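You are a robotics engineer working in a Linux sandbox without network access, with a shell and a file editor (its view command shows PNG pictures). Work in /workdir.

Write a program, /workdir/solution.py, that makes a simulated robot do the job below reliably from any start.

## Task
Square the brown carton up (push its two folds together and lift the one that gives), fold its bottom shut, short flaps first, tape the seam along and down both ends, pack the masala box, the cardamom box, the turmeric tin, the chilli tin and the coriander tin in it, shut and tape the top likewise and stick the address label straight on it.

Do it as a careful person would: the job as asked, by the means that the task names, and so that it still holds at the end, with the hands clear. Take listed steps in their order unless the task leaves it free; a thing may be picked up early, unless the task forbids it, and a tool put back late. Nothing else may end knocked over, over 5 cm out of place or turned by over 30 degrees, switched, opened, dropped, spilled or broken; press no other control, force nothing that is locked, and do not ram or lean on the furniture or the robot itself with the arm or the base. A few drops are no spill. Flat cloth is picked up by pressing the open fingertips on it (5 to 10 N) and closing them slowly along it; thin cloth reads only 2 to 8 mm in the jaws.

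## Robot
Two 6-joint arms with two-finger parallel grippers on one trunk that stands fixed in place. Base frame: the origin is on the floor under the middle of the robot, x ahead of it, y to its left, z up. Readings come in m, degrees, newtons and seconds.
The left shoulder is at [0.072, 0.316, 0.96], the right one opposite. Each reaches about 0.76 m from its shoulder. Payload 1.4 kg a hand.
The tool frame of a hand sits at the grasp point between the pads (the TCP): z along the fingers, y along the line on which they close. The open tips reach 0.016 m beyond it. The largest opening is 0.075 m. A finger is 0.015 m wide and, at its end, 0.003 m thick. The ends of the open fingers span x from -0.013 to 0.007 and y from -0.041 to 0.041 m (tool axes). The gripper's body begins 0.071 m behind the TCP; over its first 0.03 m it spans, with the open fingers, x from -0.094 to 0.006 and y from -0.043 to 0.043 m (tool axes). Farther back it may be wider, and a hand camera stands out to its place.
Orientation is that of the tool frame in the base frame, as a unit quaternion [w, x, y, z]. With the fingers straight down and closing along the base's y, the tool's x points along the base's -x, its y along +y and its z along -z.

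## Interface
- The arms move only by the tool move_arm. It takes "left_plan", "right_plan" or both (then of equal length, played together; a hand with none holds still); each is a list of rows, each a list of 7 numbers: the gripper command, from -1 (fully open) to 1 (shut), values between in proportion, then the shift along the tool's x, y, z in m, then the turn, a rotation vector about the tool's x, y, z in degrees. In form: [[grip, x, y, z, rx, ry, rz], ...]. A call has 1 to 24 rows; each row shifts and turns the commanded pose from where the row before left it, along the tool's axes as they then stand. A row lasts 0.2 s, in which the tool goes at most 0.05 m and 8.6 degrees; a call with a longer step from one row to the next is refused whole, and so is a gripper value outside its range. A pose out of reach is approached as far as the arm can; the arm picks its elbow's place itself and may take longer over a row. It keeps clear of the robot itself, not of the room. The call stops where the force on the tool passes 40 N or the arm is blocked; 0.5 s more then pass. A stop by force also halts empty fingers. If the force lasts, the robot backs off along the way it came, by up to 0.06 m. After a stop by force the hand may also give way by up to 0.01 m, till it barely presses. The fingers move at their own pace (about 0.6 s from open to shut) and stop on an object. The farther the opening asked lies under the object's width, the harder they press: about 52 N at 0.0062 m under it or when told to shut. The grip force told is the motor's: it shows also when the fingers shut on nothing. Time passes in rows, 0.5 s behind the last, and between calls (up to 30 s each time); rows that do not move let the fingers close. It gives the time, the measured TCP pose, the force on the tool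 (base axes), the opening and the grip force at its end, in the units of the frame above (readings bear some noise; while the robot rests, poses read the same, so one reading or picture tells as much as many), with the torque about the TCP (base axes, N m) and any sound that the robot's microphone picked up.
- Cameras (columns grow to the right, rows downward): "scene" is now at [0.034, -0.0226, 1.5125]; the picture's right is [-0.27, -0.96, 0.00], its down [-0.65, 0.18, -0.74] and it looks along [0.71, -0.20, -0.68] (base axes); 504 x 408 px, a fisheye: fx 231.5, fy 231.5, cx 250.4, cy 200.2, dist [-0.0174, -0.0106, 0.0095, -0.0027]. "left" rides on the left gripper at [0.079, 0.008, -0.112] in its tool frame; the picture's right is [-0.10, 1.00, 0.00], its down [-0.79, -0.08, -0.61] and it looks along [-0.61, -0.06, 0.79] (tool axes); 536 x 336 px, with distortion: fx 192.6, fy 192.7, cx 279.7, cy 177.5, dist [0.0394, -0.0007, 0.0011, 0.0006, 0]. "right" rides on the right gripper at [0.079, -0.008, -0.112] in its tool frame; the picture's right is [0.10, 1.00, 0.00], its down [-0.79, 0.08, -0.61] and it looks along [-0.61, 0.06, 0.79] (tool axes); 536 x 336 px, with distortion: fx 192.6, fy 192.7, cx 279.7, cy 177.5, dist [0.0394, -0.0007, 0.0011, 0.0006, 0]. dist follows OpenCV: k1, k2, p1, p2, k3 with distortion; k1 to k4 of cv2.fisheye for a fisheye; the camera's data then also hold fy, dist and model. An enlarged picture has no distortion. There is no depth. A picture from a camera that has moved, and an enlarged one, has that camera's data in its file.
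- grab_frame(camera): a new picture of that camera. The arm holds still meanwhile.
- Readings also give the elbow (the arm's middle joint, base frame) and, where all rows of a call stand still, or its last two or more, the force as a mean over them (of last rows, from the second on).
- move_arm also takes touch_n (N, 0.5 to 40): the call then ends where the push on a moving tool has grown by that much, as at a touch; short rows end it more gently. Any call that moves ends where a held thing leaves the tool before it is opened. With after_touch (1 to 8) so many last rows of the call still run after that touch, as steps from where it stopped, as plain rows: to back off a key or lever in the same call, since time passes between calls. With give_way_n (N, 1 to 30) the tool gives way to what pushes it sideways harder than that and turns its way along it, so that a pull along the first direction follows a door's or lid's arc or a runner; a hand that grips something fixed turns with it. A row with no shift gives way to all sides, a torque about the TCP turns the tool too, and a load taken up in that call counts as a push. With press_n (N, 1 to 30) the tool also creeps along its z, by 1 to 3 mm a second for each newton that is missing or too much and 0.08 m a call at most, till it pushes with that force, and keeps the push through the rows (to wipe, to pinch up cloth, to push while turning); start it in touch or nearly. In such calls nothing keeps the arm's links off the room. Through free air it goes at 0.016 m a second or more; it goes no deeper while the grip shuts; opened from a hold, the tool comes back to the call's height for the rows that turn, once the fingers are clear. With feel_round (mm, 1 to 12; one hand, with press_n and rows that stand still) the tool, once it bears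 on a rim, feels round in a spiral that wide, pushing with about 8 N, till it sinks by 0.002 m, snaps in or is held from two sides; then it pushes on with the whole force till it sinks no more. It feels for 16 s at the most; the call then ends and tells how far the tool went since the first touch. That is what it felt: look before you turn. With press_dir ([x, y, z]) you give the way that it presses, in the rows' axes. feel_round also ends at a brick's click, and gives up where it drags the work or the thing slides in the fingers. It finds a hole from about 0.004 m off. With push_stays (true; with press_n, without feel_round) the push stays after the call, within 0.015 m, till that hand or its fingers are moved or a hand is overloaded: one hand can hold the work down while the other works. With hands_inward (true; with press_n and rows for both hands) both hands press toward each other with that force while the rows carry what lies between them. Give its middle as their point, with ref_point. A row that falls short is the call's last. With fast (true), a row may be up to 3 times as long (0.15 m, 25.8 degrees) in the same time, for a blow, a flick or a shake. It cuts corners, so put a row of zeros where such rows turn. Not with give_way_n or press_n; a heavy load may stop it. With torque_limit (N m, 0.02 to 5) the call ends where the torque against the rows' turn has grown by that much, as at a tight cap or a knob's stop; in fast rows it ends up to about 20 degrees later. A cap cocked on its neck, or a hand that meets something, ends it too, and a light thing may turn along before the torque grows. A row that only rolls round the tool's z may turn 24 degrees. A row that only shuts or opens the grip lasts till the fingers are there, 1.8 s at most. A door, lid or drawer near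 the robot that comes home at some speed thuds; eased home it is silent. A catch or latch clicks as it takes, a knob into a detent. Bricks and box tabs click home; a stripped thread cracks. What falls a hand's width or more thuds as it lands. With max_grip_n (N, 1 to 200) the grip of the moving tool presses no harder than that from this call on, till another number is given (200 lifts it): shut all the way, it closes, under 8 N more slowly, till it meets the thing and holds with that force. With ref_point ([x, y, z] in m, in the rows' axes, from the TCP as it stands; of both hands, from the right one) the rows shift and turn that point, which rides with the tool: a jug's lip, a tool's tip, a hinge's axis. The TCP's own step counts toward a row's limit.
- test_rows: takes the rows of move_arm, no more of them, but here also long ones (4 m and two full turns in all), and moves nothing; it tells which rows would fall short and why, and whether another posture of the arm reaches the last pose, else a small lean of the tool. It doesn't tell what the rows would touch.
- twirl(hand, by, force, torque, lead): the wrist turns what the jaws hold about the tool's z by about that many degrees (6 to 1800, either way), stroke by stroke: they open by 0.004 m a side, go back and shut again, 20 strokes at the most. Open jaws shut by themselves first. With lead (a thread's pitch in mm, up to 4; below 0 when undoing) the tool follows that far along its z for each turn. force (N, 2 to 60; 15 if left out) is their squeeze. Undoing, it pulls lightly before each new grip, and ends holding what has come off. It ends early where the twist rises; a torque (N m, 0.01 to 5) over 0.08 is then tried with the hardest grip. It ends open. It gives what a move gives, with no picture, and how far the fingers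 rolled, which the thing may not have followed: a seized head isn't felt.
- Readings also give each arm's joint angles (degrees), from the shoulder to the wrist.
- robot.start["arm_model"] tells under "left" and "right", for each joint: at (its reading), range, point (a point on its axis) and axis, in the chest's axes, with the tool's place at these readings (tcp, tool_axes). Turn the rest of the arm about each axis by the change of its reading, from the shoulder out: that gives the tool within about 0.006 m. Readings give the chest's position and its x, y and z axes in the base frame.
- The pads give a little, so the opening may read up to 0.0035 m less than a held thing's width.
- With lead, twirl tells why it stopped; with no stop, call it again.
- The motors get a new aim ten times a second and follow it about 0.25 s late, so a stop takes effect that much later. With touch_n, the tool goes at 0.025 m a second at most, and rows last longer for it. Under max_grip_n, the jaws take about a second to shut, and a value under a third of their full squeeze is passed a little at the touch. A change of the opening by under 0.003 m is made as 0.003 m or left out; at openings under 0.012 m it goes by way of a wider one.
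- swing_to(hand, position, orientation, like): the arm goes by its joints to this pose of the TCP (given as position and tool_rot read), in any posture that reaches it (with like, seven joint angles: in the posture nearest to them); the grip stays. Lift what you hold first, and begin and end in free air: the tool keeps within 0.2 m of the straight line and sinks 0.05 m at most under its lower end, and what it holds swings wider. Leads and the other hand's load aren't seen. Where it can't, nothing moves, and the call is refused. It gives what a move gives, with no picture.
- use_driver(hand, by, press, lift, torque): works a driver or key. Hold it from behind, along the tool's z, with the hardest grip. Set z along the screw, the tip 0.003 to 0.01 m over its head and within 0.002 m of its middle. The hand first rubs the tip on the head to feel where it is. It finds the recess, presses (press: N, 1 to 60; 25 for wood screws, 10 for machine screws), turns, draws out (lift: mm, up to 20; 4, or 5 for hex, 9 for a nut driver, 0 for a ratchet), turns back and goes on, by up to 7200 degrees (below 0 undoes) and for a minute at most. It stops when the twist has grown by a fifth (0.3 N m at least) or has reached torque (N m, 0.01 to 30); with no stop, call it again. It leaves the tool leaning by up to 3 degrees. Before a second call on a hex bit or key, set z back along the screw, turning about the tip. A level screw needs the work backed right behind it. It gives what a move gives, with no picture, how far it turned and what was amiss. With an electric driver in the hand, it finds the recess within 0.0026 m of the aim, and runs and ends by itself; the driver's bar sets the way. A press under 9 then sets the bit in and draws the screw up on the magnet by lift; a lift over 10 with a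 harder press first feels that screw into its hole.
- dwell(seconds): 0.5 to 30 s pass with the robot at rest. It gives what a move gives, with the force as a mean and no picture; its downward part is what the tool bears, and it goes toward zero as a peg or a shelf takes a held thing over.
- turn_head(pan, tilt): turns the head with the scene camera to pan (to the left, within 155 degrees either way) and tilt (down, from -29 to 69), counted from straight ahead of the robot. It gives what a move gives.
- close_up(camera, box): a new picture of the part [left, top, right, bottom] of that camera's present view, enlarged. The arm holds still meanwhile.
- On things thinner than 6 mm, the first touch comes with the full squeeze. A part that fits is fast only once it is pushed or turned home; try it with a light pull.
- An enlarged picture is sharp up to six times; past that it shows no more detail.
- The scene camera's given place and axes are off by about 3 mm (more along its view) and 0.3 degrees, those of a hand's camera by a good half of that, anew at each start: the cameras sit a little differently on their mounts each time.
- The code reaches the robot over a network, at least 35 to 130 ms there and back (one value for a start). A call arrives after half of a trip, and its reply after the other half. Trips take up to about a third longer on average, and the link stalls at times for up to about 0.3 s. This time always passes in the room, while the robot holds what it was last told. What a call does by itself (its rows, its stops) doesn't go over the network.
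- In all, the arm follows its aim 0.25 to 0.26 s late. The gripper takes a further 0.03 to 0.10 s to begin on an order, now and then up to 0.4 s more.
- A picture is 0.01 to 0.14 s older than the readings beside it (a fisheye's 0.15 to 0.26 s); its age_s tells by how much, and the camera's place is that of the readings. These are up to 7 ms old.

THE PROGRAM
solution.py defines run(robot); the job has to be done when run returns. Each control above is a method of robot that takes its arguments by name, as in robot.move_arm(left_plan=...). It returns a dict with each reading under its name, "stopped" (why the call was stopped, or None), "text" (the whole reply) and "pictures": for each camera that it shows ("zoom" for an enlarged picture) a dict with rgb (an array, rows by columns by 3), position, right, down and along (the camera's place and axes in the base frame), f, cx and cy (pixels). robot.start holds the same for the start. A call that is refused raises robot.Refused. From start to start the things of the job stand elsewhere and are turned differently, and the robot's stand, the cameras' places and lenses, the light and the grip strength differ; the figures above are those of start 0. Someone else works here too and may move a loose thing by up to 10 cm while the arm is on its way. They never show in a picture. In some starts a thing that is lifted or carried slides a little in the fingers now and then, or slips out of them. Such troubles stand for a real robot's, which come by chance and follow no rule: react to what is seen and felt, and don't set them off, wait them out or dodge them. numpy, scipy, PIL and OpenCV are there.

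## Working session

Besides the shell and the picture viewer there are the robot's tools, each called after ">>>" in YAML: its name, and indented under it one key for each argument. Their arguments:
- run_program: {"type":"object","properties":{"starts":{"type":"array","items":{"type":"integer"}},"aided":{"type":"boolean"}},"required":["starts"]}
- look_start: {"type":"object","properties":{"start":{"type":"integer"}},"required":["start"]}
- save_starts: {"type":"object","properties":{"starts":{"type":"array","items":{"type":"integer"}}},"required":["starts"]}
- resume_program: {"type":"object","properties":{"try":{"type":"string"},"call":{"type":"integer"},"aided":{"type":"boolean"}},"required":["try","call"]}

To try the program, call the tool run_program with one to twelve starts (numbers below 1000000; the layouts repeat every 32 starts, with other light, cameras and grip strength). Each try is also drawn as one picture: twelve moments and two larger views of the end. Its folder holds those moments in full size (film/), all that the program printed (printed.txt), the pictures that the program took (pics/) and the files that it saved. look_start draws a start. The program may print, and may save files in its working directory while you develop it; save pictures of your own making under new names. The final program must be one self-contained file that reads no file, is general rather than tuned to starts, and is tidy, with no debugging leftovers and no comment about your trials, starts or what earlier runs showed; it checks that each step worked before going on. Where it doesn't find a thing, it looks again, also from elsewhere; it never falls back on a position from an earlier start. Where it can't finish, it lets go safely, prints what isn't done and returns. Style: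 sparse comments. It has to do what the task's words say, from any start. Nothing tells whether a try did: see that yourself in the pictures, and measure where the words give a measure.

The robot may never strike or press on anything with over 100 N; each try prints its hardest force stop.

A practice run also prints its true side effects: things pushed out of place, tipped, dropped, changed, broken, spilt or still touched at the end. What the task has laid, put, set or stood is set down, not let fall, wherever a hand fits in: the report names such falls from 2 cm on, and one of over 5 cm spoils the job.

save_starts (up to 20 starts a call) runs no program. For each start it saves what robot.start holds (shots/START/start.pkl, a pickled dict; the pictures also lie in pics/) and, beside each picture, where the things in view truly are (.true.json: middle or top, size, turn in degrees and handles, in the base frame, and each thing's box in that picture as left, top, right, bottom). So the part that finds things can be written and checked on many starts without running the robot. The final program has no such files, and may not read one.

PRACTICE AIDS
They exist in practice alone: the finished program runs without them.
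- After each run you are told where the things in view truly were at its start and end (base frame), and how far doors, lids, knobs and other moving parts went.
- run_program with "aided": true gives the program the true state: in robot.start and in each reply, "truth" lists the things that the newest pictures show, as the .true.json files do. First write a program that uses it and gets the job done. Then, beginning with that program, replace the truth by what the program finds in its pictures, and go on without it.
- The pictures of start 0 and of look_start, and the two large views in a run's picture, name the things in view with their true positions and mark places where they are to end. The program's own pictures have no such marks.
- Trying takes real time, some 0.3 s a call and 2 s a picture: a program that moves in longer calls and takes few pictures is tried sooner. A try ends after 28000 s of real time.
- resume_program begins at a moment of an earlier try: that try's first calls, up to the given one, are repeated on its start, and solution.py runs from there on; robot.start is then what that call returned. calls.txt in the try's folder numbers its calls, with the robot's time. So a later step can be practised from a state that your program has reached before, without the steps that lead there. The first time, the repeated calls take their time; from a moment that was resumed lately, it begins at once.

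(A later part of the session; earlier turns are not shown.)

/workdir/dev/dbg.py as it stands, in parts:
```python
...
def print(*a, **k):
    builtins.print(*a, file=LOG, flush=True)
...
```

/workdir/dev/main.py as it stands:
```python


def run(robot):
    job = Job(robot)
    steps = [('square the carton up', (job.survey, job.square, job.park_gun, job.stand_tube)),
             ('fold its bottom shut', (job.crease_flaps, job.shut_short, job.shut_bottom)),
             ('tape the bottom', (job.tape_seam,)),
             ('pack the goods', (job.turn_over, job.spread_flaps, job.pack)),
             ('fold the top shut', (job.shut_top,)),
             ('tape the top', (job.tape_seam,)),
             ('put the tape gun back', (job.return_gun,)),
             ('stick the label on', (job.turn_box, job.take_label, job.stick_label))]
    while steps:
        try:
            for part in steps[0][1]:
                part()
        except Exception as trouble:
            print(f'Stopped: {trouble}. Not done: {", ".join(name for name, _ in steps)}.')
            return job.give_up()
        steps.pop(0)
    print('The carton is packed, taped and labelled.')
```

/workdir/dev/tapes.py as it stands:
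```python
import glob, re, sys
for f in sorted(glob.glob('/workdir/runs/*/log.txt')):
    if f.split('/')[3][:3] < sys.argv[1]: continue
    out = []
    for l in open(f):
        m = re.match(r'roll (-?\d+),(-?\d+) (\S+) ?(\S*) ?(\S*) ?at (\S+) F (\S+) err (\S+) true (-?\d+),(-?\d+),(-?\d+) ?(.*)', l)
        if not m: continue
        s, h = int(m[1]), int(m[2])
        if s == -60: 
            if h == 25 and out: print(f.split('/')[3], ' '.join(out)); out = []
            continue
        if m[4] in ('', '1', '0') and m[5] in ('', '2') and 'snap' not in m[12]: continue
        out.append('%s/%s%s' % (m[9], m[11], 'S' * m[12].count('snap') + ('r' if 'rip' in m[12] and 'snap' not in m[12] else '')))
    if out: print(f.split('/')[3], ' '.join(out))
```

```bash
cd /workdir; sed -n '/^TAPING/,/^class Packer/p' dev/job.py; python3 dev/tapes.py 133
```

```text
TAPING = ((0.435, 0.008, 152.0), (0.43, 0.0, 147.0), (0.423, -0.008, 142.0))
WALL, OVER, TAIL = LENGTH / 2 + 0.014, 0.012, -0.04


class Taper(Folder):
    """Steers the gun's roller in the seam's plane: s along the seam, h over the top, with the handle leant ahead."""

    def gun_pose(self, s, h, lean, along=0.0, onto=0.0):
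        box, (sin, cos) = self.box, sincos(lean)
        G = np.column_stack([-Z * cos - box.t * sin, Z * sin - box.t * cos, -box.n])
        r = box.at(*(self.shift + (s, 0.0008 * abs(along), h)))
        return self.R.loaded(r + G @ (self.grip[0] - ROLLER), G @ self.grip[1], (along * box.t - onto * Z, r), (5 * Z, r - G @ (0.12, -0.05, 0)))

    def roll(self, *way, step=0.01):
        self.move({self.R: [self.gun_pose(*w) for w in way]}, step=step, turn=4, rest=1, strict=False)
        at = self.box.local(self.on_gun(ROLLER)) - self.shift
        if way[-1][3:4] != (-1.5,) or 'snap' in self.heard: print('roll', mm(way[-1][:2]), *way[-1][2:], 'at', mm(at), 'F', mm(self.box.local(self.box.c + self.R.force) / 1000), gunerr(self), self.last.get('heard', ''))  #D
        self.R.trim = self.R.trim - 0.5 * at[1] * self.box.n
        return at

    def hover(self, s, h, lean):
        at = self.roll((s, h, lean), step=0.015)
        self.R.trim = self.R.trim - (at[0] - s) * self.box.t - 0.6 * (at[2] - h) * Z

    def sight_roller(self):
        """The arm bends, so the roller is not where its readings put it. A touch on the table and a look tell where it is."""
        R, box = self.R, self.box
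        self.shift = vec(0, -0.16, TABLE + OVER - box.c[2])
        self.travel({R: self.gun_pose(-0.06, 0.04, 0)})
        self.check_grip()
        self.roll((-0.06, 0.025, 0))
        self.move({R: [self.gun_pose(-0.06, -0.035, 0)]}, step=0.004, touch_n=7, strict=False)
        high = np.clip(TABLE + OVER - self.on_gun(ROLLER)[2] - 0.002, -0.02, 0.02)
        print('touch', mm([high]), gunerr(self))  #D
        self.roll((-0.06, 0.04, 0))
        read, strip = self.on_gun(ROLLER), self.on_gun(STRIP)
        pic = self.look(read + 0.04 * Z, 60).ignore(self.whole, self.drawings)
        pic.free *= pic.mask([read + CORNERS * 0.085]) > pic.mask(box_shape((*box.c[:2], box.yaw, 0, *self.flaps), box.c[2]))
        tape = 2 * np.clip(pic.warm / 0.1 - 0.5, 0, 1) * pic.coloured(-25, 65, 0) - 1
        off = pic.fit(tape, lambda x: [strip + x], [(a, b, high) for a in (-0.015, 0, 0.015) for b in (-0.015, 0, 0.015)], (0.004, 0.004, 0), 3)
        print('sight', mm(box.local(box.c + off)), round(pic.share(tape, [strip + off]), 2), gunerr(self))  #D
        if pic.share(tape, [strip + off]) < 0.2 or np.linalg.norm(off) > 0.045:
            raise Upset('the roller is not to be seen')
        self.shift = -box.local(box.c + off)

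    def check_grip(self):
        if self.gun_slid():
            raise Upset('the tape gun has slid in the fingers')

    def pin(self, at, R, gap, force, above):
        L, p = self.L, at - 0.014 * R[:, 2]
        self.travel({L: (p + above * Z, R, opening(gap))})
        self.settle(L)
        push = 0.3 * force
        for _ in range(4):
            self.move({L: [L.loaded(p, R, (-push * Z, p))]}, step=0.01, rest=2)
            if L.force[2] > force - 3:
                break
            push += min(0.8 * (force - L.force[2]), 8)
        st(self, 'pin', L)  #D

    def unpin(self, aside):
        self.go(self.L, self.L.p + 0.055 * Z + aside, self.L.R, step=0.015)

    def is_shut(self):
        self.see_box(self.box.c[2], (90, 90, 90, 90))
        raised = flaps_raised(self.picture, (*self.box.c[:2], self.box.yaw), self.box.c[2])
        print('raised', np.round(raised, 2))  #D
        return max(raised) < 0.3

    def hold_shut(self):
        """The open left hand presses both long flaps down."""
        before = vec(*self.box.c[:2], self.box.yaw)
        for aside in (0, -0.009, 0.009):
            self.pin(self.box.at(0.06, aside, 0.006), tool(-Z - 0.6 * self.box.t, self.box.t), 0.075, 24, 0.08)
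            shut = self.is_shut()
            if not self.box_at(before, 0.025, 8):
                raise Upset('the carton has slid away')
            if shut:
                return
            self.unpin(0.03 * Z)
        raise Upset('the long flaps cannot be held down')

    def start_tape(self):
        """Rolls up the far end and over its edge. The tape rips off its roll if it has taken."""
        self.travel({self.R: self.gun_pose(-0.15, 0.02, 0)})
        self.check_grip()
        for aside in (0, 0.011, -0.022):
            self.shift[1] += aside
            self.roll((-0.15, 0.02, 0), (-0.15, -0.028, 0), step=0.015)
            self.hover(-0.15, TAIL, 0)
            self.heard = []
            self.roll((-WALL, TAIL, 0, 9, -1))
            wall = self.roll((-WALL, -0.028, 0, 9, -1))[0]
            self.roll((-WALL, -0.014, 0, 9, -2), (-WALL, -0.008, 0, 1, -1))
            self.roll((-WALL, 0.022, 5, 0, -1))
            if 'rip' in self.heard:
                self.shift[0] += np.clip(wall + WALL - 0.011, -0.01, 0.02)
                self.heard = []
                return self.land_roller()
        raise Upset('the tape does not take')

    def land_roller(self):
        """Sets the roller on the top right at its edge: the tape tears if the roller skips much of it."""
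        self.hover(-0.11, 0.024, 12)
        for s in (-0.101, -0.09, -0.079):
            self.roll((s, 0.022, 12))
            if (high := self.roll((s, OVER, 12, 1, 7))[2] - OVER) > -0.007:
                self.shift[2] += high
                return
            self.roll((-WALL, 0.024, 12))
        raise Upset('the roller does not find the top')

    def press_on(self, s, lean):
        at = self.roll((s, OVER, lean, 1, 7))
        if at[0] < s - 0.04 or abs(at[1]) > 0.025:
            raise Upset('the roller has left the seam')
        return at

    def end_tape(self):
        """Rolls on till the roller drops over the near edge, then down that end, and tips the gun back till its blade cuts."""
        self.shift[2] += self.press_on(0.065, 54)[2] - OVER
        top = self.press_on(0.08, 54)[2]
        for s in np.arange(0.089, 0.16, 0.009):
            if (at := self.press_on(s, 54))[2] < top - 0.0045:
                break
        self.shift[0] += 0.7 * (at[0] - WALL)
        h = -0.016
        at = self.roll((WALL, h, 54, -7, 1))
        whole = 'snap' not in self.heard
        for _ in range(4):
            if at[2] > TAIL + 0.007:
                h += max(TAIL + 0.003 - at[2], -0.016)
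                at = self.roll((WALL, h, 54, -7, 1))
        self.heard = []
        for lean in range(54, 13, -5):
            self.roll((WALL, h, lean, -1.5))
            if 'snap' in self.heard:
                break
        self.tape_ran = whole and 'snap' in self.heard
        self.roll((0.145, TAIL, lean), (0.145, 0.05, 10), step=0.015)

    def card_room(self, box):
        return outside(box.at(-0.209, 0, 0.065), *self.blocks['card'][0]) - 0.06

    def has_room_to_tape(self):
        """The gun's roll starts close to the card, and its handle ends close to the left shoulder."""
        return self.card_room(self.box) > -0.015 and np.linalg.norm((self.box.at(0.36) - self.L.chain.base)[:2]) > 0.11

    def place_to_tape(self):
        goal = next((k for k in TAPING if self.card_room(Box(*k, self.box.c[2])) > 0.015), TAPING[-1])
        self.place_box(goal, 0.03, 6, self.has_room_to_tape)

    def lay_tape(self):
        self.tape_ran = False
        self.place_to_tape()
        self.bring_gun(self.park)
        self.place_to_tape()
        self.take_gun(TAPE_GRIP)
        self.sight_roller()
        self.hold_shut()
        box = self.box
        self.start_tape()
        self.press_on(-0.05, 15)
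        self.unpin(0.02 * box.t)
        self.pin(box.at(0, 0.06, 0.004), tool(-Z - 1.4 * box.n - 0.55 * box.t, -Z), 0.04, 20, 0.03)
        self.press_on(0.02, 34)
        self.end_tape()
        self.unpin(0.03 * box.n)
        self.rest(self.L)
        self.lay_gun(self.park)

    def taped(self):
        shut = self.is_shut()
        box, pic = self.box, self.picture
        richer = tape_along(pic, (*box.c[:2], box.yaw), box.c[2])
        tail, *sides = [pic.share(pic.sat - pic.hue / 60, [box.at(LENGTH / 2, w, -0.034) + CORNERS * (0, 0.016, 0.012) @ yawed(-box.yaw)]) for w in (0, -0.052, 0.052)]
        print('taped', np.round(richer, 2), round(tail - np.mean(sides), 2))  #D
        return shut and self.tape_ran and min(richer) > max(0.08, 0.45 * np.median(richer)) and tail - np.mean(sides) > 0.06

    def tape_seam(self):
        self.until(self.taped, 'the seam is not taped', self.lay_tape, tries=4)


PACKET_SLOTS = ((-0.057, -0.033, 22), (-0.057, 0.033, 22))
TIN_SLOTS = ((0.074, -0.033, 3), (0.074, 0.033, 3), (0.019, 0, 15))


class Packer(Taper):
133_start110 -123/-38r -123/-31 -123/-8 -127/27 -82/12S -32/12r 36/12r 81/13r 92/12 101/12r 109/13 138/-22 129/-23r 128/-36 127/-43r 129/-37S
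133_start111 -122/-41r -123/-34r -122/-9r -124/26 -88/11r -40/11r 33/12r 75/13r 88/12 96/12r 107/13 135/-12 127/-26r 127/-37 125/-43r 131/-37S
133_start112 -122/-37r -123/-30 -122/-10 -122/27 -83/11S -36/11r 32/13r 77/10r 91/12 100/12r 110/12 137/-19 127/-22r 129/-36 128/-41r 135/-36S
133_start112 -121/-40r -121/-31 -122/-8r -124/26 -88/11r -44/10r 30/11r 73/12r 86/10 95/12r 104/12 128/2 128/-27r 126/-40 129/-29S
133_start113 -121/-40r -122/-28 -118/-7 -132/24 -79/11S -31/11r 34/11r 77/11r 88/12 98/12r 107/12 137/-18 128/-21 130/-34r 129/-42r 133/-34S
133_start113 -122/-38r -122/-30 -122/-9r -125/25 -87/12r -40/11r 33/12r 76/13r 88/12 99/10r 108/12 137/-19 128/-19r 129/-32 127/-40r 130/-33S
133_start113 -129/-44r -128/-35r -128/-10r -144/23 -106/11r -58/10r 14/11r 54/10r 71/13 80/12r 89/12 97/12r 130/-19 121/-28r 119/-38 121/-43r 124/-26S
133_start115 -123/-42r -122/-31r -122/-9r -126/24 -94/12r -48/11r 25/12r 68/13r 81/13r 91/11 101/11r 109/13 138/-21 127/-21r 127/-34 128/-41r 131/-34S
133_start115 -127/-43r -125/-32r -127/-10r -129/22 -100/11r -52/10r 23/11r 59/12r 76/12r 86/12 93/13r 103/12 129/-15 121/-28r 122/-40 126/-28S
133_start116 -121/-38r -123/-30 -122/-6r -129/29 -90/14r -42/13r 24/13r 67/13r 80/12r 89/12 95/11r 106/13 138/-17 129/-24r 127/-38 128/-42r 130/-35S
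133_start116 -127/-46r -127/-39 -128/-17r -132/19 -105/12 -58/13r 17/12r 63/13r 75/12r 81/11 92/13 102/12r 122/-3 122/-29r 122/-41r 124/-29S
133_start117 -123/-41r -121/-32 -121/-10r -125/27 -86/11S -37/10r 32/11r 73/13r 91/12r 97/13r 106/12 135/-14 128/-26r 128/-39 128/-43r 134/-33S
133_start117 -121/-41r -120/-32r -121/-9r -121/28 -95/11r -47/10r 26/10r 68/12r 84/13r 91/10r 103/10 109/12 140/-19 130/-25r 126/-37 128/-44r 135/-34S
133_start117 -128/-43r -128/-31r -129/-10r -130/24 -101/11r -57/10r 19/12r 59/10r 77/13r 84/12 93/12r 103/13 132/-21 121/-26 121/-42r 121/-29S
133_start118 -120/-39r -121/-32 -123/-9r -126/24 -92/11r -45/12r 28/12r 72/13r 88/12r 95/11r 104/12 114/12 144/-24 129/-21r 128/-36 128/-43r 132/-36S
133_start118 -129/-44r -127/-34r -127/-12r -133/23 -97/11r -54/12r 20/12r 67/11r 78/11r 88/13 98/12r 106/12 134/-25 121/-26r 124/-41r 128/-29S
133_start119 -124/-40r -123/-29 -121/-7r -127/26 -82/12S -36/11r 30/14r 69/12r 84/12r 96/13r 103/13 113/12 140/-21 130/-21r 130/-31 128/-42r 133/-36S
133_start119 -123/-40r -123/-31r -121/-9r -127/27 -95/11r -50/12r 24/12r 70/13r 82/12r 91/12 98/12r 108/13 137/-18 128/-22r 130/-37 127/-42r 133/-33S
133_start119 -126/-43r -126/-34r -127/-13r -134/26 -102/13r -55/13r 17/11r 64/12r 75/13r 82/12 91/12r 103/13 133/-23 123/-27r 123/-40 123/-24S
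133_start120 -124/-42r -124/-33r -123/-8r -127/27 -95/11r -50/10r 25/10r 68/13r 82/11r 92/13r 99/12 108/12 141/-24 128/-21r 127/-36 128/-43r 131/-33S
133_start120 -129/-44r -128/-33r -129/-10r -133/25 -102/11r -57/11r 18/12r 62/13r 76/12r 86/13 93/13r 104/12 133/-20 121/-27r 122/-41r 124/-25S
133_start138 -122/-38r -123/-32 -121/-7r -126/28 -88/13r -44/13r 26/13r 69/11r 84/12r 93/13r 101/12 109/12 144/-23 130/-29r 130/-40r 142/-30S
133_start138 -123/-38r -120/-27r -121/-4r -122/26 -92/12r -41/12r 28/12r 75/12r 85/12 95/12r 106/12 113/12 141/-19 130/-20r 129/-35 129/-41r 136/-35S
```

```bash
cd /workdir; ./lg1 133 113 '== shut_bottom' 30; ./lg1 133 113 '== shut_top' 28 | grep "^roll\|sight\|touch\|seen box"
```

```text
== shut_bottom @300 t=671 cpu=65
gun hover (([2., 2., 0.]), (1.3))
 gun r t687 342,-207,769 e 0,0,2 F 1,0,3 gap 21.7
same grip 0.97
roll -60,25 0 at -67,-1,29 F -1,0,-1 err -1,0,-4 true -68,-161,-140 
 [t=701.0] STOP stopped in row 12 (right hand): the force on the tool changed by as much as was asked
touch -3 err 1,1,-4 true -67,-149,-168
roll -60,40 0 at -65,3,42 F 0,1,-7 err 4,0,-4 true -61,-157,-127 
sight 2,-1,-3 0.99 err 4,0,-4 true -61,-157,-127
 pin l t719 357,44,929 e 39,-26,24 F 2,-2,19 gap 74.2
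seen box 431,6 157,0,90,90,90,90 err -6,2 -0.0 90
raised [0. 0.]
same grip 0.96
roll -150,-28 0 at -153,1,-29 F -9,6,-2 err 4,0,-9 true -144,2,-34 
roll -150,-40 0 at -153,0,-41 F -8,5,-2 err 5,-1,-7 true -143,0,-45 
roll -124,-40 0 9 -1 at -104,4,-39 F -13,1,-1 err -8,-2,-4 true -121,0,-40 rip
roll -124,-28 0 9 -1 at -99,3,-28 F -8,0,-6 err -7,-3,-4 true -122,-1,-28 
roll -124,-8 0 1 -1 at -116,0,-4 F 2,-2,-6 err 2,-3,-6 true -118,-4,-7 
roll -124,22 5 0 -1 at -132,7,29 F 0,-1,-8 err 2,-2,-8 true -132,4,24 
roll -110,24 12 at -110,-3,27 F -4,2,-2 err 2,-3,-8 true -96,-7,22 
roll -101,22 12 at -103,-2,23 F -4,4,-2 err 0,-2,-8 true -90,-4,18 
 [t=738.4] heard: snap, rip
roll -101,12 12 1 7 at -97,-5,11 F -2,1,6 err -1,-1,-3 true -79,-6,11 snap, rip
roll -50,12 15 1 7 at -48,1,12 F -3,2,6 err -1,-1,-4 true -31,-1,11 rip
 pin l t759 452,82,927 e 15,-29,40 F -1,0,19 gap 40.0
roll 20,12 34 1 7 at 26,3,12 F -2,3,5 err -1,-1,-3 true 34,-1,11 rip, rip
roll 65,12 54 1 7 at 71,1,12 F -1,0,5 err -4,-1,-3 true 77,-4,11 rip, rip
roll 80,12 54 1 7 at 84,0,12 F 0,0,3 err -5,-1,-3 true 88,-5,12 
roll 89,12 54 1 7 at 92,0,12 F -2,-4,1 err -4,-2,-3 true 98,-6,12 rip
roll 98,12 54 1 7 at 101,0,12 F -1,0,5 err -3,-2,-3 true 107,-6,12 
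seen box 435,8 152,0,90,90,54,45 err -4,-4 2.0 90
seen box 439,11 150,0,90,90,56,45 err 0,-1 0.1 90
roll -60,25 0 at -62,0,30 F 0,-1,-2 err 1,-1,-2 true -61,-161,-63 
touch -2 err 2,0,-1 true -66,-148,-92
roll -60,40 0 at -64,5,44 F 0,0,-7 err 2,-3,-3 true -62,-158,-50 
sight 1,-2,-2 0.99 err 2,-3,-3 true -63,-159,-50
seen box 440,11 150,0,90,90,90,90 err 1,-1 0.3 90
roll -150,-28 0 at -153,2,-22 F 1,-1,-2 err 4,-3,-6 true -152,0,-26 
roll -150,-40 0 at -154,1,-34 F -1,-1,-2 err 4,-1,-4 true -153,1,-35 
roll -124,-40 0 9 -1 at -106,4,-43 F -10,0,-5 err -9,-4,-3 true -129,2,-44 rip
roll -124,-28 0 9 -1 at -106,3,-34 F -9,1,-7 err -8,-4,-3 true -128,2,-35 rip
roll -124,-8 0 1 -1 at -115,0,-8 F -5,3,-4 err 2,-3,-4 true -128,0,-10 rip
roll -124,22 5 0 -1 at -130,7,27 F -1,1,-6 err 1,-5,-6 true -144,5,23 
roll -110,24 12 at -107,-3,23 F -5,5,-3 err 3,-3,-6 true -112,-4,19 
```

```bash
cd /workdir; cat > dev/t77.py <<'EOF'
import glob, re, sys
for f in sorted(glob.glob(f'/workdir/runs/{sys.argv[1]}_*/log.txt')):
    top = False
    for l in open(f):
        if '== turn_over' in l: top = True
        if l.startswith('seen box'): seen = l.split('err')[-1].split()[0]
        m = re.match(r'roll (\S+) (.*) at (\S+) F (\S+) err (\S+) true (\S+)(.*)', l)
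        if not m: continue
        at, tr = (int(m[k].split(',')[0]) for k in (3, 6))
        if m[1] == '-150,-40': free = tr - at
        if m[1] == '-124,-28': wall, tw = at, tr
        if m[1] == '-124,-8': light = at
        if m[1] == '-101,12':
            sh = max(min(wall + 113, 20), -10); bias = 3 if top else -3
            print(f[-12:-8], 'top' if top else 'bot', 'seen', seen, 'free', free + bias, 'wall', wall, 'light', light, 'shift', sh, 'at', at, 'landed', tr + bias, 'without', tr + bias - sh, 'S' * ('snap' in m[7]))
EOF
python3 dev/t77.py 133 | sort -k2,2
```

```text
t110 bot seen -4,2 free 6 wall -98 light -119 shift 15 at -96 landed -85 without -100 S
t111 bot seen -4,3 free 6 wall -111 light -125 shift 2 at -96 landed -91 without -93 
t112 bot seen -5,2 free 6 wall -103 light -120 shift 10 at -97 landed -86 without -96 S
t112 bot seen -5,5 free 5 wall -109 light -126 shift 4 at -96 landed -91 without -95 
t113 bot seen -4,2 free 6 wall -108 light -124 shift 5 at -96 landed -90 without -95 
t113 bot seen -6,2 free 7 wall -99 light -116 shift 14 at -97 landed -82 without -96 S
t115 bot seen -4,3 free 3 wall -112 light -123 shift 1 at -96 landed -97 without -98 
t116 bot seen -4,2 free 7 wall -106 light -122 shift 7 at -98 landed -93 without -100 
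t117 bot seen -3,3 free 7 wall -105 light -120 shift 8 at -95 landed -89 without -97 S
t117 bot seen -3,4 free 10 wall -118 light -128 shift -5 at -97 landed -98 without -93 
t118 bot seen -5,1 free 6 wall -109 light -124 shift 4 at -97 landed -95 without -99 
t119 bot seen -1,4 free 4 wall -112 light -124 shift 1 at -97 landed -98 without -99 
t119 bot seen -3,2 free 4 wall -100 light -117 shift 13 at -95 landed -85 without -98 S
t120 bot seen -4,3 free 5 wall -114 light -122 shift -1 at -96 landed -98 without -97 
t138 bot seen -1,5 free 3 wall -109 light -122 shift 4 at -95 landed -95 without -99 
t138 bot seen -3,3 free 4 wall -106 light -122 shift 7 at -97 landed -91 without -98 
t113 top seen 1,-1 free 4 wall -106 light -115 shift 7 at -97 landed -103 without -110 
t115 top seen 1,-1 free 4 wall -111 light -124 shift 2 at -99 landed -97 without -99 
t116 top seen 1,-1 free 5 wall -110 light -124 shift 3 at -102 landed -102 without -105 
t117 top seen 3,-2 free 7 wall -117 light -127 shift -4 at -96 landed -98 without -94 
t118 top seen 2,-3 free 0 wall -110 light -124 shift 3 at -96 landed -94 without -97 
t119 top seen 0,0 free 5 wall -111 light -123 shift 2 at -98 landed -99 without -101 
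t120 top seen 1,-2 free 4 wall -114 light -124 shift -1 at -96 landed -99 without -98 
```

```bash
cd /workdir/dev; wc -l base.py see.py job.py main.py; cat mkfinal.sh; cat upto; sed -n 1,260p job.py
```

```text
   431 base.py
   480 see.py
  1657 job.py
    21 main.py
  2589 total
#!/bin/bash
cd /workdir/dev; cat base.py see.py job.py main.py | grep -v '#D$' > ${1:-/workdir/solution.py}; python3 -m py_compile ${1:-/workdir/solution.py}; python3 -m pyflakes ${1:-/workdir/solution.py} 2>/dev/null; wc ${1:-/workdir/solution.py}
#!/bin/bash
# usage: upto STAGE [tags to look at]
cd /workdir/dev; echo "LAST = '$1'; PEEK = '$2'.split()" > /tmp/last.py; ./mk.sh e1.py /tmp/last.py


class Failed(Exception):
    pass


BENCH = (0.435, 0.015, 151.5)


class Box:
    """The standing carton: t runs along the seam to the robot's left, n across it away from the robot."""

    def __init__(self, x, y, yaw, rim):
        self.c, self.yaw = vec(x, y, rim), yaw
        self.t = yawed(yaw) @ X
        self.n = np.cross(self.t, Z)

    def at(self, s=0.0, w=0.0, h=0.0):
        return self.c + s * self.t + w * self.n + h * Z

    def local(self, p):
        return (p - self.c) @ np.column_stack([self.t, self.n, Z])

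    def block(self, above, around=0.0):
        high = self.c[2] + above - TABLE
        return [(self.at(h=above - high / 2), yawed(self.yaw), vec(LENGTH + around, WIDTH + around, high))]


def slab(pose, size, shift=(0, 0, 0)):
    """The block of a thing that stands on the table."""
    return vec(*pose[:2], TABLE + size[2] / 2) + yawed(pose[2]) @ shift, yawed(pose[2]), np.array(size)


def goods_blocks(name, pose):
    size = GOODS[name][0]
    return [slab(pose, size)] if size is PACKET else [slab((*pose[:2], a), size * (0.92, 0.4, 1)) for a in (0, 45, 90, 135)]


GUN_BLOCKS = np.array([[(0.037, 0.0085, 0.029), (0.112, 0.112, 0.058)], [(0.115, -0.038, 0.029), (0.08, 0.05, 0.058)],
                       [(-0.084, -0.0178, 0.029), (0.14, 0.026, 0.026)]])


def fingertip(arm, tip, R, push=None):
    """Waypoint that puts the shut fingers' tip there, pushing with that force."""
    p = tip - 0.016 * R[:, 2]
    return (*((p, R) if push is None else arm.loaded(p, R, (push, tip))), 1)


class Bench(Body):
    """Knows where things are on the table."""

    def __init__(self, robot):
        super().__init__(robot)
        self.goods = {}
        self.gun = self.label = self.flat = self.box = None

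    def rest(self, *arms):
        for a in arms or (self.L, self.R):
            p = vec(0.0, 0.54 if a is self.L else -0.44, 0.96)
            if np.linalg.norm(a.p - p) > 0.04:
                self.travel({a: (p, down(105 * a.side))})

    def get_clear(self, a):
        a.resync()
        ways = (Z,) if len(a.load) else (Z - a.R[:, 2], Z)
        places = np.array([a.p] + [a.p + d * way for d in (0.04, 0.08, 0.12) for way in ways])
        leant = np.array([a.leant(p, a.R) for p in places])
        k = np.argmax(np.minimum(self.room(a, a.chain.ik(places, leant)[0], a.gap), 0.02))
        if k:
            self.go(a, places[k], leant[k], step=0.02, strict=False)

    def set_down_here(self, a):
        a.resync()
        with suppress(Upset):
            self.go(a, lifted(a.p, TABLE + 0.02), step=0.005, touch_n=12)
        a.let_go()
        self.go(a, grip=opening(a.gap + 0.025))
        self.get_clear(a)

    def back_off(self):
        """Takes the hands clear; what they carry goes back where it came from."""
        arms = sorted((self.L, self.R), key=lambda a: len(a.load))
        for a in arms:
            a.resync()
        self.move({a: [(None, None, a.grip if len(a.load) else min(a.grip, opening(a.gap + 0.025)))] for a in arms}, strict=False)
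        for a in arms:
            for _ in range(3):
                with suppress(Upset):
                    self.get_clear(a)
                    if a.put_back:
                        a.put_back()
                    if not len(a.load):
                        self.rest(a)
                    break
            if a.put_back:
                self.set_down_here(a)

    def persist(self, step, *args, review=lambda: False):
        """Repeats a step that is upset, unless the review then finds it done."""
        for left in (3, 2, 1, 0):
            try:
                return step(*args)
            except Upset as trouble:
                print('UPSET', step.__name__, args[:1], trouble)  #D
                self.back_off()
                if review():
                    return None
                if not left:
                    raise Failed(str(trouble))

    def attempt(self, step, *args):
        """Runs a step whose outcome is then looked at."""
        try:
            step(*args)
            self.rest()
        except Upset as trouble:
            print('UPSET', getattr(step, 'func', step).__name__, trouble)  #D
            self.back_off()

    def until(self, done, failure, step, *args, tries=5):
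        for _ in range(tries):
            self.attempt(step, *args)
            if done():
                return
            print('AGAIN', failure)  #D
        raise Failed(failure)

    def without_arms(self, pic, spare=0.008):
        for a in (self.L, self.R):
            centres, radii = a.balls(a.q, a.gap, loaded=False)
            pic.cover(centres[0], radii + spare)
        return pic

    def look(self, at, half=80):
        """An enlarged picture from the head."""
        u = np.clip(self.whole.project(at), half, np.array(self.whole.rgb.shape[1::-1]) - half)
        reply = self.robot.close_up(camera='scene', box=[float(v) for v in (*(u - half), *(u + half))])
        pic = self.without_arms(Picture(reply['pictures']['zoom'], self.whole.blue, self.mount))
        shot(self, pic, reply)  #D
        return pic

    def glance(self, arm, blue=None):
        reply = self.robot.grab_frame(camera=arm.name)
        frame = reply['pictures'][arm.name]
        place, axes = arm.truly(frame['position'], np.column_stack([frame[k] for k in AXES]))
        pic = Picture({**frame, 'position': place, **dict(zip(AXES, axes.T))}, blue)
        shot(self, pic, reply)  #D
        return pic

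    def on_table(self, p):
        x, low, high = self.card
        return self.edge - 0.02 < p[0] < (x - 0.01 if low - 0.02 < p[1] < high + 0.02 else 0.85) and self.ends[0] < p[1] < self.ends[1]

    def note_card(self, x, low, high):
        self.card = x, low, high
        self.blocks['card'] = [(vec(x - 0.006, (low + high) / 2, TABLE) + rot(Y, 26) @ (0.06, 0, 0.15), rot(Y, 26), vec(0.12, high - low, 0.3))]

    def survey(self):
        self.blocks['unseen'] = [slab((0.6, 0, 0), (0.8, 1.5, 0.09)), slab((0.8, 0, 0), (0.3, 0.6, 0.3)), slab((0.3, -0.72, 0), (1.5, 0.2, 1))]
        self.take(self.robot.turn_head(pan=0, tilt=58))
        self.persist(self.rest)
        frame = self.robot.grab_frame(camera='scene')['pictures']['scene']
        self.mount = find_mount(self.without_arms(Picture(frame)))
        self.whole = Picture(frame, mount=self.mount)
        shot(self, self.whole)  #D
        self.edge, *self.ends, (x, low, high) = find_table(self.whole)
        del self.blocks['unseen']
        self.note_card(x, low, high)
        upright = self.whole.mask([CORNERS * (0.08, high - low, 0.3) + (x + 0.05, (low + high) / 2, TABLE + 0.15)])
        self.drawings = cv2.dilate(upright & (self.whole.card() > 0.1), np.ones((3, 3), np.uint8))
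        self.blocks['wall'] = [slab((0.3, self.ends[0] - 0.12, 0), (1.5, 0.2, 1))]
        print('table', round(self.edge, 3), np.round(self.ends, 3), np.round(self.card, 3), (1000 * self.mount).round(1))  #D
        self.see_goods(*GOODS)
        self.see_gun()
        self.see_feeder()
        self.see_flat()
        self.gun_home = self.gun
        for arm in (self.L, self.R):
            self.persist(self.calibrate, arm, [0.0, 0.06, -0.04, 0.1])

    def calibrate(self, arm, nearer):
        """Looks at the flat carton through the hand's camera to learn where the hand truly is."""
        flat, views = self.flat, []
        out = lifted(flat, 0) - arm.chain.base
        p = arm.chain.base + unit(out) * (min(0.37, np.linalg.norm(out) - 0.04) - nearer.pop(0)) + 0.98 * Z
        for roll in (85, 0, -85):
            self.travel({arm: (p, arm.leant(p, tool(lifted(flat, TABLE) - p, -out) @ yawed(-roll * arm.side) @ rot(Y, 12)))}, rest=2)
            views.append((arm.q, self.glance(arm)))
        self.rest(arm)
        self.see_flat()
        zeros = find_zeros(copy(arm), views, flat)
        if zeros is None or np.abs((self.flat - flat) * (1, 1, 0.003)).max() > 0.004:
            raise Upset(f'the {arm.name} camera does not make out the flat carton')
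        arm.rezero(zeros)
        arm.read(self.last)
        arm.cp, arm.cR = arm.sent = arm.truly(*arm.sent)

    def search(self, what, places, find):
        """Looks at one place after the other till find makes something of the picture."""
        for at, half in places:
            self.picture = self.look(vec(*at, TABLE + 0.03), half)
            if (found := find(self.picture)) is not None:
                return found
            for a in (self.L, self.R):
                if not len(a.load) and self.room(a, a.q, a.gap)[0] > 0.01:
                    self.persist(self.rest, a)
        raise Failed(f'{what} is not to be seen')

    def note(self, name, pose):
        self.goods[name], self.blocks[name] = pose, goods_blocks(name, pose)

    def see_goods(self, *names):
        missing = list(names)

        def find(pic):
            for name in list(missing):
                if (pose := find_goods(pic, name, lambda p: self.on_table(p) and p[1] > -0.12)) is not None:
                    err(self, name, pose)  #D
                    self.note(name, pose)
                    missing.remove(name)
            return None if missing else True

        self.search('one of the goods', (((0.42, 0.33), 100), ((0.35, 0.5), 65), ((0.6, 0.3), 65), ((0.45, 0.05), 80)), find)

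    def note_gun(self, pose):
        p, G = gun_frame(pose)
        self.gun, self.blocks['gun'] = pose, [(p + G @ middle, G, size) for middle, size in GUN_BLOCKS]

    def see_gun(self):
        def find(pic):
            pose = find_fallen_gun(pic)
            return find_gun(pic, self.on_table) if pose is None or gun_frame(pose)[1][2, 2] > 0.95 and pose[5] < 0.05 else pose

        self.note_gun(self.search('the tape gun', (((0.45, -0.27), 85), ((0.45, -0.1), 125)), find))
        p, G = gun_frame(self.gun)
        self.note_card(self.card[0] - 1.1 * min(outside(p + GUN_HULL @ G.T, *self.blocks['card'][0]).min(), 0), *self.card[1:])
        gunseen(self)  #D

    def see_feeder(self):
        self.label = self.search('the label', (((0.42, -0.42), 80), ((0.45, -0.35), 115)),
                                 lambda pic: find_label(pic, lambda p: self.on_table(p) and p[1] < -0.1))
        self.blocks['feeder'] = [slab(self.label, (0.12, 0.118, 0.075), (0.026, 0, 0)), slab(self.label, (0.114, 0.076, 0.075))]
        err(self, 'address label', self.label)  #D

    def see_flat(self):
        self.flat = self.search('the flat carton', (((0.42, 0.04), 85), ((0.45, 0.04), 115)), lambda pic: find_flat(pic, self.on_table))
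        self.tube = vec(*self.flat, 2)
        self.blocks['carton'] = [slab(self.flat, (0.253, 0.37, 0.012))]
        err(self, 'flat', self.flat)  #D


GRASP_Z = TABLE + 0.028


class Handler(Bench):
    """Picks up and sets down the packets and tins with the left hand."""

    def best_pose(self, p, R, cost, gap, ignore, clear=0.012):
        """Index of the cheapest of these left-hand poses that is in reach, also from above, and has room."""
        L = self.L
```

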